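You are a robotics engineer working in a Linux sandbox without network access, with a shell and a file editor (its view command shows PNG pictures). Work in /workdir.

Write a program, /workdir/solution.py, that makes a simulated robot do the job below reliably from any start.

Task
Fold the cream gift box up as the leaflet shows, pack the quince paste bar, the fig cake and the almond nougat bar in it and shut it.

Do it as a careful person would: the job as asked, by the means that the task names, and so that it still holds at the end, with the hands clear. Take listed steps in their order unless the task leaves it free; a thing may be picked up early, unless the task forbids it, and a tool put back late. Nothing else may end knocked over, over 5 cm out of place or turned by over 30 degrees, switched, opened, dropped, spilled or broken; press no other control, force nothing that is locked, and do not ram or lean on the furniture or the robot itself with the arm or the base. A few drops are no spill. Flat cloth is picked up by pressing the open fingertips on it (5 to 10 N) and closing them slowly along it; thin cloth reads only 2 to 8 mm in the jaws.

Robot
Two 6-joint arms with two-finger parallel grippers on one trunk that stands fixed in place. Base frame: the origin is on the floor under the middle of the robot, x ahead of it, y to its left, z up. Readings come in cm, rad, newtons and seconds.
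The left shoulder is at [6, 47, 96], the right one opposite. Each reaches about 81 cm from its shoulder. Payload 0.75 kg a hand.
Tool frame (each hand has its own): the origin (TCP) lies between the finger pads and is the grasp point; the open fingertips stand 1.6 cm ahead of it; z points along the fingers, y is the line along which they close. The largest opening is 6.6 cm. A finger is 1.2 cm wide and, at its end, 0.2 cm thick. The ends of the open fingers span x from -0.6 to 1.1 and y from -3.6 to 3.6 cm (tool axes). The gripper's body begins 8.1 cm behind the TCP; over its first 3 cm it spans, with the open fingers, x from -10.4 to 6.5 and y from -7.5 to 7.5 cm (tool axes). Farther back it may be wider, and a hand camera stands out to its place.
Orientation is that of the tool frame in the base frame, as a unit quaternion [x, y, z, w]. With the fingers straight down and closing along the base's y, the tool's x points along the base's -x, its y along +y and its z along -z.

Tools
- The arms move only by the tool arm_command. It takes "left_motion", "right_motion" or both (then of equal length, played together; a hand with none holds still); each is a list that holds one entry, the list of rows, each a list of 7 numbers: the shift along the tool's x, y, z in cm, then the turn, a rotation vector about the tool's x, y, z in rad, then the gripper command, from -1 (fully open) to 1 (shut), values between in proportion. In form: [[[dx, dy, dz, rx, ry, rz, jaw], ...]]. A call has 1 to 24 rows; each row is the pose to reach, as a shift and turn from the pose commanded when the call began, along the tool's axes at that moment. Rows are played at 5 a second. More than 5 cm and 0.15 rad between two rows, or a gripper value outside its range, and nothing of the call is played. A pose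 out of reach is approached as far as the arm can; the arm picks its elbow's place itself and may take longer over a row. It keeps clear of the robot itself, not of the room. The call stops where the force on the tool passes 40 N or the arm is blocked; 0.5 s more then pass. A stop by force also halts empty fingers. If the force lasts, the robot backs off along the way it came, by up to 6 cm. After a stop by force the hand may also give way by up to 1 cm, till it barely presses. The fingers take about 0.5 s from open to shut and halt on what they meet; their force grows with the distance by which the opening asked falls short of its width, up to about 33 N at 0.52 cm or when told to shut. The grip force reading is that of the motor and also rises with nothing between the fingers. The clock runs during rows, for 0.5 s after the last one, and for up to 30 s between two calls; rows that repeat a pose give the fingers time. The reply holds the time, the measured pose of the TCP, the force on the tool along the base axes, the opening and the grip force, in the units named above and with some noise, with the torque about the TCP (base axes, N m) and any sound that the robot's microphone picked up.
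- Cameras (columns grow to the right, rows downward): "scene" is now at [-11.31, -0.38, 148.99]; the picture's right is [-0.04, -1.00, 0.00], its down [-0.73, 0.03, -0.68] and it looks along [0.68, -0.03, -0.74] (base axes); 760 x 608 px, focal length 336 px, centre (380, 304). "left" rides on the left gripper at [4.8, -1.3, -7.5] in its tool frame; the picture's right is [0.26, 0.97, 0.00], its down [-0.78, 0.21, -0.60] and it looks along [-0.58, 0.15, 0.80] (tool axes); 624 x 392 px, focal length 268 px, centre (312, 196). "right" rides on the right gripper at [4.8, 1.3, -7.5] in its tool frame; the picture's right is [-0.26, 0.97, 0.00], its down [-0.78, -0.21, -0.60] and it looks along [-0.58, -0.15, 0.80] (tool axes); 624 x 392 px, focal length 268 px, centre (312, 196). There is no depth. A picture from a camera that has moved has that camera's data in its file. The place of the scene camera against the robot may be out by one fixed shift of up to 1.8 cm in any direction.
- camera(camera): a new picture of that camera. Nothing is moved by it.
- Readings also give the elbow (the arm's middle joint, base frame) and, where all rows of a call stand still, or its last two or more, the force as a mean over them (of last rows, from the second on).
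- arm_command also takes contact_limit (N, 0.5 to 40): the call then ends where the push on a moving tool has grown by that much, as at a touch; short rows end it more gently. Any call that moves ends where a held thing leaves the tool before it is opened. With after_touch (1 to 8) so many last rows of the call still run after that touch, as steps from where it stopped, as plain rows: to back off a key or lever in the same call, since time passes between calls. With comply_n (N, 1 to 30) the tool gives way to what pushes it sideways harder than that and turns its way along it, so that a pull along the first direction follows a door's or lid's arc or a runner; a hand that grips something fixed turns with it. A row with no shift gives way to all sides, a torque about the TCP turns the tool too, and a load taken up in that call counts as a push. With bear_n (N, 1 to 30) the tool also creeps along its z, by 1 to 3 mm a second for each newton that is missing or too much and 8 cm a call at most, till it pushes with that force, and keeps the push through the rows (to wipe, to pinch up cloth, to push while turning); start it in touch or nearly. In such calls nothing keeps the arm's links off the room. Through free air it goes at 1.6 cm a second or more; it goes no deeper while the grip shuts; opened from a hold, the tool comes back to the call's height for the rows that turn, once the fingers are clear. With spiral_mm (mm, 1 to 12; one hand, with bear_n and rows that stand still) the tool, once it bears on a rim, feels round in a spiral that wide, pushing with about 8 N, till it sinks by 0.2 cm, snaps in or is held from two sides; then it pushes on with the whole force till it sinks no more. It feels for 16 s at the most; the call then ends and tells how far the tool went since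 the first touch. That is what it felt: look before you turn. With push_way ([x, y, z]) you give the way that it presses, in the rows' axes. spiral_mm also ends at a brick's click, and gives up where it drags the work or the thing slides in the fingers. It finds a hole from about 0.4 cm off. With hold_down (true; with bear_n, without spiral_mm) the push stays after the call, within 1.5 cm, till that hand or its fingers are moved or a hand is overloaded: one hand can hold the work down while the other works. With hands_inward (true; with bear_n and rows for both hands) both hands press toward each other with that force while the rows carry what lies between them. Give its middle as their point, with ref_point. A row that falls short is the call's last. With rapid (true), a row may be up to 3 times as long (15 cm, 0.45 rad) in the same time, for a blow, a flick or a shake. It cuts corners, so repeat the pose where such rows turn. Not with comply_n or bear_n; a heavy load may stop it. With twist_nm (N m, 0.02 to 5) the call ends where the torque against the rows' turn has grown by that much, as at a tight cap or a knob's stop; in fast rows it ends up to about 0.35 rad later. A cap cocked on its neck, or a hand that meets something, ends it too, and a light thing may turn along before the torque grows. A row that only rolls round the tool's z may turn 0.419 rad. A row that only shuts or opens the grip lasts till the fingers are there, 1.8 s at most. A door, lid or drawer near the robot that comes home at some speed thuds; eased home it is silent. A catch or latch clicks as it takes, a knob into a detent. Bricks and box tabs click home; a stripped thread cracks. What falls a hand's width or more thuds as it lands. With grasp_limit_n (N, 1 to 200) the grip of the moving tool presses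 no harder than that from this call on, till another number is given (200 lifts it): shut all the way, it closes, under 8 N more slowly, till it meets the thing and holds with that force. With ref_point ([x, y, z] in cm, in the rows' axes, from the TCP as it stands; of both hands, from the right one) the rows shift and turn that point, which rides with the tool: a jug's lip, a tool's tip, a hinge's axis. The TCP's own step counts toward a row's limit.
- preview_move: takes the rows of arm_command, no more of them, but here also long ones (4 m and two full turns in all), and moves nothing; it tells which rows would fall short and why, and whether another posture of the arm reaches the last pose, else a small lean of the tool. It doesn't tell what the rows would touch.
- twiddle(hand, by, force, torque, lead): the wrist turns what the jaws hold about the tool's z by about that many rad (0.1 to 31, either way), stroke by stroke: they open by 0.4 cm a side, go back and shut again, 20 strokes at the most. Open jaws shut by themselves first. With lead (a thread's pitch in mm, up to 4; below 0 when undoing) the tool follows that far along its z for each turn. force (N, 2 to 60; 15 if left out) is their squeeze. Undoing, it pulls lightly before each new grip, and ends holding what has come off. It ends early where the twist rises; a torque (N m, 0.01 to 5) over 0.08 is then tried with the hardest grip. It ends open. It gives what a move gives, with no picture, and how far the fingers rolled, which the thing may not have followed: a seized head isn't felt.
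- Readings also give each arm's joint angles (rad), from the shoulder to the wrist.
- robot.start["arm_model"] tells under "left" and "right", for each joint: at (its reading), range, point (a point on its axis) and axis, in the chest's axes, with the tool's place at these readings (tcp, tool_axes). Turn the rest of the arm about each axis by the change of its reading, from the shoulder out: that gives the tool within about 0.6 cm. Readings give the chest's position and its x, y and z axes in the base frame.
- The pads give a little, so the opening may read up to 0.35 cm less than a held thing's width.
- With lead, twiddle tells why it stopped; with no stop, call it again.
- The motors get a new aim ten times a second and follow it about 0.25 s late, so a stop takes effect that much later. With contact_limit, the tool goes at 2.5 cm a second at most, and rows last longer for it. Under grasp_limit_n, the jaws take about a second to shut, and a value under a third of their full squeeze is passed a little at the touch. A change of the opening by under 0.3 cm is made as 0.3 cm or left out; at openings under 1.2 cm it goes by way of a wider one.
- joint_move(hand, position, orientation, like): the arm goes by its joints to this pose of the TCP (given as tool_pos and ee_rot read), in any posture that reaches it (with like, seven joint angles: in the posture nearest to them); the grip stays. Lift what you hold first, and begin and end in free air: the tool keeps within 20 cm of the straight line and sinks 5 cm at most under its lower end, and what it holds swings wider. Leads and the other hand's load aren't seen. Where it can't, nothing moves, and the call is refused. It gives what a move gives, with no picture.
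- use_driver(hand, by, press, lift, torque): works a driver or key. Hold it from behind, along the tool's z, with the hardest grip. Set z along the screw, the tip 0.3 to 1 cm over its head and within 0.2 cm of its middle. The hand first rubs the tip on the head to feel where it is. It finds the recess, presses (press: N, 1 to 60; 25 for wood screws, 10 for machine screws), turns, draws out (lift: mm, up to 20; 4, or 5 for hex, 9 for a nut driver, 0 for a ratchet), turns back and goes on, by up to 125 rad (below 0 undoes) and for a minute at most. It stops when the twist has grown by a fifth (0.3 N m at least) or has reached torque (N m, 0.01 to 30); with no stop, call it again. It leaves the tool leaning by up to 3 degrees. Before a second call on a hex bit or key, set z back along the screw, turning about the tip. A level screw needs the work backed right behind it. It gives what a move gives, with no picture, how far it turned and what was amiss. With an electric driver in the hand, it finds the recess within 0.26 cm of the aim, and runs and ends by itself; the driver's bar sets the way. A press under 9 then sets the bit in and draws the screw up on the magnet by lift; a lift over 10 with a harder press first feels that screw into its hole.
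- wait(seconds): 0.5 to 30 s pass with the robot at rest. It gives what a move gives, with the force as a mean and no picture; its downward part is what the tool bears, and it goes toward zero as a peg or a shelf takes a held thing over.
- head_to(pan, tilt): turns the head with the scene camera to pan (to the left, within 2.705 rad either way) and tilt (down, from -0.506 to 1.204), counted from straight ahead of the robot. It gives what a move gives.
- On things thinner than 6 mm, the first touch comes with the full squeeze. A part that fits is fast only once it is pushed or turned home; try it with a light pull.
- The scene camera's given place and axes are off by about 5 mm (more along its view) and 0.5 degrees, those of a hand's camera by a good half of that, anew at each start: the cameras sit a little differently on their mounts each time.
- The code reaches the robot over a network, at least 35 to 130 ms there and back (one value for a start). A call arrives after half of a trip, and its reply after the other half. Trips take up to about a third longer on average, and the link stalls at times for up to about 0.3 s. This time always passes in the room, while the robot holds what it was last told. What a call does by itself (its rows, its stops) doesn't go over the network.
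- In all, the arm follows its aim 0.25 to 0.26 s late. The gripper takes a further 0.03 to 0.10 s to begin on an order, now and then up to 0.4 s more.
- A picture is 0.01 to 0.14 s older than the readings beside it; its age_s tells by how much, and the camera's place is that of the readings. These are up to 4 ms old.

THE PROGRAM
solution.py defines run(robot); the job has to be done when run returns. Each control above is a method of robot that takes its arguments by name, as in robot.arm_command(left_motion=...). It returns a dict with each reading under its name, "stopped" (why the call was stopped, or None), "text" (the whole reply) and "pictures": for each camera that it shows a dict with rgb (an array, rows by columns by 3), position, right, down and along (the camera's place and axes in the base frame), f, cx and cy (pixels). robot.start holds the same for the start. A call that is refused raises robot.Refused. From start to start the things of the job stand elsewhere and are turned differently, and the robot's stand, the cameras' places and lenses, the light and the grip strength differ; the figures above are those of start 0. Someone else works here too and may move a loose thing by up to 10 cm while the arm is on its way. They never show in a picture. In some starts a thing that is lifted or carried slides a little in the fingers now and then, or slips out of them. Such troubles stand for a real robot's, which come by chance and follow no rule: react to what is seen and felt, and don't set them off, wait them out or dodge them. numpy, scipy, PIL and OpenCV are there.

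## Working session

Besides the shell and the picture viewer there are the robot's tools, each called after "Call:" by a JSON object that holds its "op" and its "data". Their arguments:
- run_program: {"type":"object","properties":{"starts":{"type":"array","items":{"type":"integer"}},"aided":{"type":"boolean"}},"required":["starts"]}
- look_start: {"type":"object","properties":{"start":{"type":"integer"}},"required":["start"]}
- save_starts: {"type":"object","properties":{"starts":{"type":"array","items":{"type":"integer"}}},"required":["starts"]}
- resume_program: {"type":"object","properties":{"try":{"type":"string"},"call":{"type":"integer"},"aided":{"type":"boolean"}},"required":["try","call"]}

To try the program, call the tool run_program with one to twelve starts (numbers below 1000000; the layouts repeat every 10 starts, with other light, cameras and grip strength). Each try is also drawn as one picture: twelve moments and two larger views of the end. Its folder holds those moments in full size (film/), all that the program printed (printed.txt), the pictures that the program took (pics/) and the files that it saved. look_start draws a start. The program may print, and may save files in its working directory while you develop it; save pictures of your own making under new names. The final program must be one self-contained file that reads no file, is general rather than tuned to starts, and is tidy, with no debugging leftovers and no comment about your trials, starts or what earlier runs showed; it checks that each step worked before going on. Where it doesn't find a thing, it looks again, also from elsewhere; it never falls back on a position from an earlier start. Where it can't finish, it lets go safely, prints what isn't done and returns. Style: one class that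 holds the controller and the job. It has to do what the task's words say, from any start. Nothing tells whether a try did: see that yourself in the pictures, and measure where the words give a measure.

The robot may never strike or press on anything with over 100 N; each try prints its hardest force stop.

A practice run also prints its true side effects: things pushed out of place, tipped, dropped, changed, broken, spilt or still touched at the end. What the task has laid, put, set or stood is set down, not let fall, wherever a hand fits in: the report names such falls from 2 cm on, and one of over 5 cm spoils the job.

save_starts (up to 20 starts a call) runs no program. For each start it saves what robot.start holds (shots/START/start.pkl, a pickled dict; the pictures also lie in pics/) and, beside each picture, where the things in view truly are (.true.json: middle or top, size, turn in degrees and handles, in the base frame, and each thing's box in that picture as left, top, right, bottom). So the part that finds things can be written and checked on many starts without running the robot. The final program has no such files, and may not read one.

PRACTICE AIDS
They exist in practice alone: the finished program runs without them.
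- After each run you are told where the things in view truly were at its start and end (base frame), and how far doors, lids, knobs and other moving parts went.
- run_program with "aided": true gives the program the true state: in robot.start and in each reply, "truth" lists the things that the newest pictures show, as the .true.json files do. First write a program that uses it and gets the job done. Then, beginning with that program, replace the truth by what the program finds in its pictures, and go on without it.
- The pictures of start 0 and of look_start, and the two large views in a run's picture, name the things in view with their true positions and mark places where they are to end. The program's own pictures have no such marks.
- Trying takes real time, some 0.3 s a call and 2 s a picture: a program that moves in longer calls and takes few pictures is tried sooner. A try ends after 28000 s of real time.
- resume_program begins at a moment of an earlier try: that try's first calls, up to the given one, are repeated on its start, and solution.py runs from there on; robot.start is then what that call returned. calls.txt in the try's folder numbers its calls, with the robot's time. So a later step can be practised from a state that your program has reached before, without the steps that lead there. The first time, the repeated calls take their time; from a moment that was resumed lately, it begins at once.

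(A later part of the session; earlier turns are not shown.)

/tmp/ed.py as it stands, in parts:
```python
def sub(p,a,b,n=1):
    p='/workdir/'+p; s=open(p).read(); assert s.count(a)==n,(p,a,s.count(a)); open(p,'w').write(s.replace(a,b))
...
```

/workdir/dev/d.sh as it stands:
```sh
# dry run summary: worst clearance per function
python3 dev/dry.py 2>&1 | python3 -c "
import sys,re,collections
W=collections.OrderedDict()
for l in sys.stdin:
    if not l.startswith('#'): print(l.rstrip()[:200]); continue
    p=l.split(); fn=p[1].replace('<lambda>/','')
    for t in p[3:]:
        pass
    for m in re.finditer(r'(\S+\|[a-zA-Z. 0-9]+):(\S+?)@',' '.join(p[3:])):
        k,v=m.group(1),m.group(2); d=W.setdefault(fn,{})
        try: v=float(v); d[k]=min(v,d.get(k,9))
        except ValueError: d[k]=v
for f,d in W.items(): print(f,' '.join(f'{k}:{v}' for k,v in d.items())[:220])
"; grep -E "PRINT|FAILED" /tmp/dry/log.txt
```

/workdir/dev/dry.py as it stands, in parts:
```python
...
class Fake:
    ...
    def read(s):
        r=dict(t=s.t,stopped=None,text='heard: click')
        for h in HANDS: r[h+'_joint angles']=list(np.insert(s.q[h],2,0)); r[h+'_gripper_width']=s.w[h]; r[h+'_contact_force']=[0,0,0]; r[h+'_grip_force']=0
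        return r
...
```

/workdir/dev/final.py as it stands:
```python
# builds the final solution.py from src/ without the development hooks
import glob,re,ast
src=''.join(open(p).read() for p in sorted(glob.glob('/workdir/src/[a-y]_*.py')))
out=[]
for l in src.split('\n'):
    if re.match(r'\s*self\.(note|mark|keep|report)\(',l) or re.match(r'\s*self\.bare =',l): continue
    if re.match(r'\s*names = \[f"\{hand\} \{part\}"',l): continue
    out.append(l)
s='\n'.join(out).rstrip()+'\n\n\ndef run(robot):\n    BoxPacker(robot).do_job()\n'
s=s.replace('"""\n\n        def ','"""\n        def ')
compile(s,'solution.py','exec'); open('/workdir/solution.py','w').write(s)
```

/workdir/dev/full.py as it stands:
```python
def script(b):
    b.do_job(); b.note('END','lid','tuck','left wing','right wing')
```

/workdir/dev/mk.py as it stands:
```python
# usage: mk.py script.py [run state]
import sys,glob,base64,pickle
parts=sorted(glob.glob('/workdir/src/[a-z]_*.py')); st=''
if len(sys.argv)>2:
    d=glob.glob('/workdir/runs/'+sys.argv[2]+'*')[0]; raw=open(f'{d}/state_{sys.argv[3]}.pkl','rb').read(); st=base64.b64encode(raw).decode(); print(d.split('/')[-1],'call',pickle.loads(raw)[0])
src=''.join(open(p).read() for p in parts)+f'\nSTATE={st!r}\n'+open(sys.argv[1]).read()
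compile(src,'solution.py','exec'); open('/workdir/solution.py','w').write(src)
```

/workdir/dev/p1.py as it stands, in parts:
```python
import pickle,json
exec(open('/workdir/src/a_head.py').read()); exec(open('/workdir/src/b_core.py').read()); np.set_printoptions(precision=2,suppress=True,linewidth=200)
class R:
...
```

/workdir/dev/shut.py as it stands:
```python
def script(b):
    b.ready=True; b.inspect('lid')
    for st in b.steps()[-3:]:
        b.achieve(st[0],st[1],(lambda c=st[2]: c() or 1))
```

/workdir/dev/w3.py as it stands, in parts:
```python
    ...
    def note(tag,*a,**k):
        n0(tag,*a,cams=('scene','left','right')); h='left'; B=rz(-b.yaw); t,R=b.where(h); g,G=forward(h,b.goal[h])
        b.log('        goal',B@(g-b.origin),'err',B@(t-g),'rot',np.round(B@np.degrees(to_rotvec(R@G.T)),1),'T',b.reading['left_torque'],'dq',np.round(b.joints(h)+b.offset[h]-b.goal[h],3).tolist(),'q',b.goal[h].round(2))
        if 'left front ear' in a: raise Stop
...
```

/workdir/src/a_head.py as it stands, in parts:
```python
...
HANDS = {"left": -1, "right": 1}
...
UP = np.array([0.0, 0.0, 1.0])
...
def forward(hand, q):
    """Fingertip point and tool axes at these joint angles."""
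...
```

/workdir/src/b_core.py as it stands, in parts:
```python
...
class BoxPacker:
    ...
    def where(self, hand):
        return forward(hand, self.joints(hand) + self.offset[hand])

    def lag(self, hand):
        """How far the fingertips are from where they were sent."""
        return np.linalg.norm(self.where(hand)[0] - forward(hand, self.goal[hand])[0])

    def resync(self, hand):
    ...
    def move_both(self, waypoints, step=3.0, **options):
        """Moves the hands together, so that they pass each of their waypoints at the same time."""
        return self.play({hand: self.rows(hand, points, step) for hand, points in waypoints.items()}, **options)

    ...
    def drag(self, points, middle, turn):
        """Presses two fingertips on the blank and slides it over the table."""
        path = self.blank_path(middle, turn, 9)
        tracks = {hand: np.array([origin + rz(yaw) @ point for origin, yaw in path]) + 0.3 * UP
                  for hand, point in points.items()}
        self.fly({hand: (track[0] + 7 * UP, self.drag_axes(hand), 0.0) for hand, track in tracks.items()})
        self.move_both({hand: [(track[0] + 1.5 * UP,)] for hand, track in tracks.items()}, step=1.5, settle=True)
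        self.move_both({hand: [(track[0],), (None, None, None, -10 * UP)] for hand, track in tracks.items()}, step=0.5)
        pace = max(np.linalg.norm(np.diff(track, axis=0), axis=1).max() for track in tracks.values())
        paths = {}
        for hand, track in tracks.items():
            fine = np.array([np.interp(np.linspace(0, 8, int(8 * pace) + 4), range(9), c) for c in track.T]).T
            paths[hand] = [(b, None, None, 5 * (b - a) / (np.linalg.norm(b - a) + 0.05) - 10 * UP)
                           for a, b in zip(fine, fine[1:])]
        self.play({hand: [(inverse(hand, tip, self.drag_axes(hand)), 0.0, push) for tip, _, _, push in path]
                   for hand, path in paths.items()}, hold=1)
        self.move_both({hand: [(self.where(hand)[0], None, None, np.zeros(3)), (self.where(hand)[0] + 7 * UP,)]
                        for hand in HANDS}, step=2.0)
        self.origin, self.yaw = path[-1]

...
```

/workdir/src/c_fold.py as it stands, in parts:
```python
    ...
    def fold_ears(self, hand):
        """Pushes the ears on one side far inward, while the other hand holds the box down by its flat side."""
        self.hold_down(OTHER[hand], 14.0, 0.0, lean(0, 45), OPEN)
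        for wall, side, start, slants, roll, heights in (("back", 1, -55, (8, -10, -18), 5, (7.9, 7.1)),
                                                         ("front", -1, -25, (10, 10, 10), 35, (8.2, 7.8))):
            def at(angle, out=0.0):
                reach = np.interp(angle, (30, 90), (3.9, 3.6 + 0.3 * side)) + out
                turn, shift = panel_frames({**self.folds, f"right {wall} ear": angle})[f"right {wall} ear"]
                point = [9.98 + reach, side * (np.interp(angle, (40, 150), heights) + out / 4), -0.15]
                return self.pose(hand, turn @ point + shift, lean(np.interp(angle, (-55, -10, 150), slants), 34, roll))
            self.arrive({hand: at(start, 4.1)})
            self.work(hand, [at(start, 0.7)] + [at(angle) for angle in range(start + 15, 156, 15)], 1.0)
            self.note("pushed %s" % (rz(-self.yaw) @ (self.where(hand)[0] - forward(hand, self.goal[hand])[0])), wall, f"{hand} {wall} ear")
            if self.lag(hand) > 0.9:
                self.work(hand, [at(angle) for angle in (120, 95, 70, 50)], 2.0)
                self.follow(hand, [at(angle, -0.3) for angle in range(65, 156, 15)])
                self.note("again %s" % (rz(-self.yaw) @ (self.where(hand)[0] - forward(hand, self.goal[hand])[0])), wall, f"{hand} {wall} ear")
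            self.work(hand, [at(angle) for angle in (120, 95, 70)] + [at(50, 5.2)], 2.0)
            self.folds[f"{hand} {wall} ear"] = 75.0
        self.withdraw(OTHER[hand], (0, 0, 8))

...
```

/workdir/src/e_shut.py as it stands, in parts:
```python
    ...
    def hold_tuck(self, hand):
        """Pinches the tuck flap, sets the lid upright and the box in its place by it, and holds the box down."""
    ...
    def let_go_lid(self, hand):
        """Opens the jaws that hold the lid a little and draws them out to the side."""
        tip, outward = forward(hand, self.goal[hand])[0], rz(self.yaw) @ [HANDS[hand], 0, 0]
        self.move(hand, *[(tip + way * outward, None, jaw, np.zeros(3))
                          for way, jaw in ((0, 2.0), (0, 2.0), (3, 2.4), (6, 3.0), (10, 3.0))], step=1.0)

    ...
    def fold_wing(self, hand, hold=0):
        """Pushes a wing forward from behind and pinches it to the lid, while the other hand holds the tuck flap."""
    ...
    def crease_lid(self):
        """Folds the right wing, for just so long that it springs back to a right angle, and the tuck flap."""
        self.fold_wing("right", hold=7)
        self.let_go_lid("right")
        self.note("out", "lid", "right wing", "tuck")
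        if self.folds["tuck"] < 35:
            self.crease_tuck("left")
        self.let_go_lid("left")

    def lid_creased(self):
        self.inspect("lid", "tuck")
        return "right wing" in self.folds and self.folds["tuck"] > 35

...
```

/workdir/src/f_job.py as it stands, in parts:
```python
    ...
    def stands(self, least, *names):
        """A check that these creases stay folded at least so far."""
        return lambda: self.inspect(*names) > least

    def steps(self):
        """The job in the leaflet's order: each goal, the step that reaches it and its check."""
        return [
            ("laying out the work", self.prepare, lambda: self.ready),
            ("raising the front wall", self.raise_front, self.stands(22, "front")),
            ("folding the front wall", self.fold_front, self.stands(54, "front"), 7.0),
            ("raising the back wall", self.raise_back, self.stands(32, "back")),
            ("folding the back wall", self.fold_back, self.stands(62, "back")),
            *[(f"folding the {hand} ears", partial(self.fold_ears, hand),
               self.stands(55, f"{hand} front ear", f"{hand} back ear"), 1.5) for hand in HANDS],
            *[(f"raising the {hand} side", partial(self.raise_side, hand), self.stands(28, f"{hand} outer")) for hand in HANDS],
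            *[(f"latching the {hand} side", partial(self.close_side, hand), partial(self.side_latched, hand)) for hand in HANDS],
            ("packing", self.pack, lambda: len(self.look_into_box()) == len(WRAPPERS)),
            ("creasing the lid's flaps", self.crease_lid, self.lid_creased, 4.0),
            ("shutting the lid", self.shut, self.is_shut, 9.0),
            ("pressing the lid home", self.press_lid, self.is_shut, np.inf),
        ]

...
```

```bash
cd /workdir && python3 - <<'E'
exec(open('/tmp/ed.py').read())
sub('src/b_core.py','''        self.move_both({hand: [(self.where(hand)[0], None, None, np.zeros(3)), (self.where(hand)[0] + 7 * UP,)]
                        for hand in HANDS}, step=2.0)
''','''        self.move_both({hand: [(None, None, None, np.zeros(3)), (self.sent(hand) + 7 * UP,)] for hand in HANDS}, step=2.0)
''')
sub('src/b_core.py','''    def lag(self, hand):
        """How far the fingertips are from where they were sent."""
        return np.linalg.norm(self.where(hand)[0] - forward(hand, self.goal[hand])[0])
''','''    def sent(self, hand):
        """The point that the fingertips were last sent to."""
        return forward(hand, self.goal[hand])[0]
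''')
sub('src/c_fold.py','if self.lag(hand) > 0.9:','if np.linalg.norm(self.where(hand)[0] - self.sent(hand)) > 1.0:')
import re
for f in ('c_fold','d_pack','e_shut'):
    p=f'/workdir/src/{f}.py'; s=open(p).read(); print(f,s.count('forward(hand, self.goal[hand])[0]')); open(p,'w').write(s.replace('forward(hand, self.goal[hand])[0]','self.sent(hand)'))
sub('src/e_shut.py','''        self.fold_wing("right", hold=7)
        self.let_go_lid("right")
        self.note("out", "lid", "right wing", "tuck")
        if self.folds["tuck"] < 35:
''','''        if "right wing" in self.folds:
            self.hold_tuck("left")
        else:
            self.fold_wing("right", hold=7)
            self.let_go_lid("right")
        self.note("out", "lid", "right wing", "tuck")
        if self.folds["tuck"] < 27:
''')
sub('src/e_shut.py','self.folds["tuck"] > 35','self.folds["tuck"] > 27')
sub('src/f_job.py' if 'self.stands(55' in open('/workdir/src/f_job.py').read() else 'src/e_shut.py','self.stands(55,','self.stands(64,')
E
grep -n '"right wing"\|wing"\]' src/*.py | grep -v note; grep -hE "INSPECT.*(fe|be):" runs/10[1-9]_*/log.txt runs/083_*/log.txt | grep -oE "[LR](fe|be):[0-9]+/[0-9?]+" | awk -F'[:/]' '$2>40{print $2"/"$3}' | sort -n | uniq | head -40 | tr '\n' ' '
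```

```text
c_fold 4
d_pack 3
e_shut 1
src/e_shut.py:61:        self.folds[f"{hand} wing"] = 94.0
src/e_shut.py:65:        if "right wing" in self.folds:
src/e_shut.py:77:        return "right wing" in self.folds and self.folds["tuck"] > 27
52/55 54/55 62/62 66/63 68/76 69/66 69/70 73/69 73/76 74/75 74/77 74/80 74/86 75/75 75/78 75/79 76/77 76/80 76/86 77/79 77/? 78/73 78/74 78/77 78/79 78/80 78/86 78/? 79/77 79/81 79/? 80/61 80/65 80/71 80/73 80/76 80/77 80/78 80/79 80/? 
```

```bash
cd /workdir && python3 dev/mk.py dev/full.py && FAR=62.5 sh dev/d.sh | tail -8 | cut -c1-200; cp -r src /tmp/src_110; python3 dev/final.py; python3 dev/lint.py | head -20; wc solution.py; grep -n "self.note\|self.log\|tipbox\|self.mark" solution.py
```

```text
Traceback (most recent call last):
  File "/workdir/dev/dry.py", line 24, in <module>
    n,st=pickle.loads(base64.b64decode(STATE)); b=Dev(Counter(Fake(st),n)); b.__dict__.update(st); b.__dict__.setdefault('table',np.float32([[[22,-48]],[[22,48]],[[88,48]],[[88,-48]]])); BOX=[b]; b.dr
         ~~~~~~~~~~~~^^^^^^^^^^^^^^^^^^^^^^^^^
EOFError: Ran out of input
unused local hand in easy_postures 112
unused local way in easy_postures 112
unused local dx in easy_postures 112
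unused local z in easy_postures 112
unused local tip in levers 135
unused local frames in folded 207
unused local folds in align 301
unused local folds in errors 314
unused local pixels in colours 361
unused local step in move_both 541
unused local origin in state 651
unused local yaw in state 651
unused local attempt in find_blank 711
unused local pose in survey 720
unused local middle in blank_path 764
unused local turn in blank_path 764
unused local start in blank_path 764
unused local pace in drag 791
unused local point in drag 791
unused local tip in withdraw 910
 1595 10647 86808 solution.py
```

```bash
cd /workdir && ls runs/101_start61/*.pkl | grep state | xargs -n1 basename | tr '\n' ' '; python3 dev/mk.py dev/shut.py 101_start61 packing && FAR=62.5 sh dev/d.sh | tail -14 | cut -c1-200; python3 dev/final.py; python3 -m pyflakes solution.py 2>&1 | head
```

```text
state_cleared.pkl 101_start61 call 486
crease_lid/fold_wing L.f-|tuck:-0.9 L.f+|tuck:0.6 R.f-|right wing:-0.3 R.f+|right wing:-0.5 R.f+|lid:-0.6 R.f-|lid:0.2 R.f-|tuck:0.8 R.f+|tuck:0.8
fold_wing/follow R.f-|right wing:0.4 R.f+|right wing:0.5 R.f+|lid:0.5 L.f+|left wing:0.4 L.f-|left wing:0.5 L.f-|lid:0.5
crease_lid/let_go_lid R.f-|right wing:-0.6 R.f+|lid:0.3 R.f+|right wing:0.4 R.f+|tuck:0.8 L.f-|tuck:0.3
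crease_lid/crease_tuck L.f-|tuck:-0.6 L.f+|tuck:0.6 L.f+|left wing:0.7
hold_tuck/touch R.f-|right wing:0.1
lower_lid/fold_wing R.f+|tuck:-0.8 R.f-|tuck:0.6 R.f-|right wing:0.6 L.f+|left wing:-0.3 L.f-|left wing:-0.5 L.f-|lid:-0.6 L.f+|lid:0.2 L.f-|tuck:0.8 L.f+|tuck:0.8
shut/lower_lid L.f-|left wing:-0.7 L.f-|lid:-0.7 L.f+|left wing:-0.7 R.f+|tuck:-0.3 R.f-|right wing:0.6 L.f-|tuck:0.5
lower_lid/let_go_lid R.f+|tuck:0.3 R.f-|right wing:0.5
tuck_in/touch R.f-|tuck:-0.2 R.f+|tuck:-0.3
shut/tuck_in L.f-|lid:-0.6 L.f+|left wing:-0.6 R.f-|tuck:-1.3 L.f-|left wing:-0.7 R.f+|tuck:-1.2 L.f+|lid:0.1 L.f+|left top:0.1 L.f+|left outer:0.1 L.f+|left inner:0.2 L.f+|left front ear:0.6
tuck_in/let_go_lid L.f-|left wing:-0.7 L.f+|left outer:-0.1 L.f+|left top:-0.1 L.f+|left inner:0.0 L.f+|left wing:0.1 L.f+|left front ear:0.4
tuck_in/withdraw R.f-|tuck:-1.2 R.f+|tuck:-1.0
press_lid/touch R.f-|lid:-0.1 R.f+|lid:-0.1 R.f+|tuck:0.7 R.f-|tuck:0.8
press_lid/withdraw R.f+|lid:-0.1 R.f-|lid:-0.1 R.f+|tuck:0.7 R.f-|tuck:0.8
python3.13: No module named pyflakesxargs: unmatched single quote; by default quotes are special to xargs unless you use the -0 option
```

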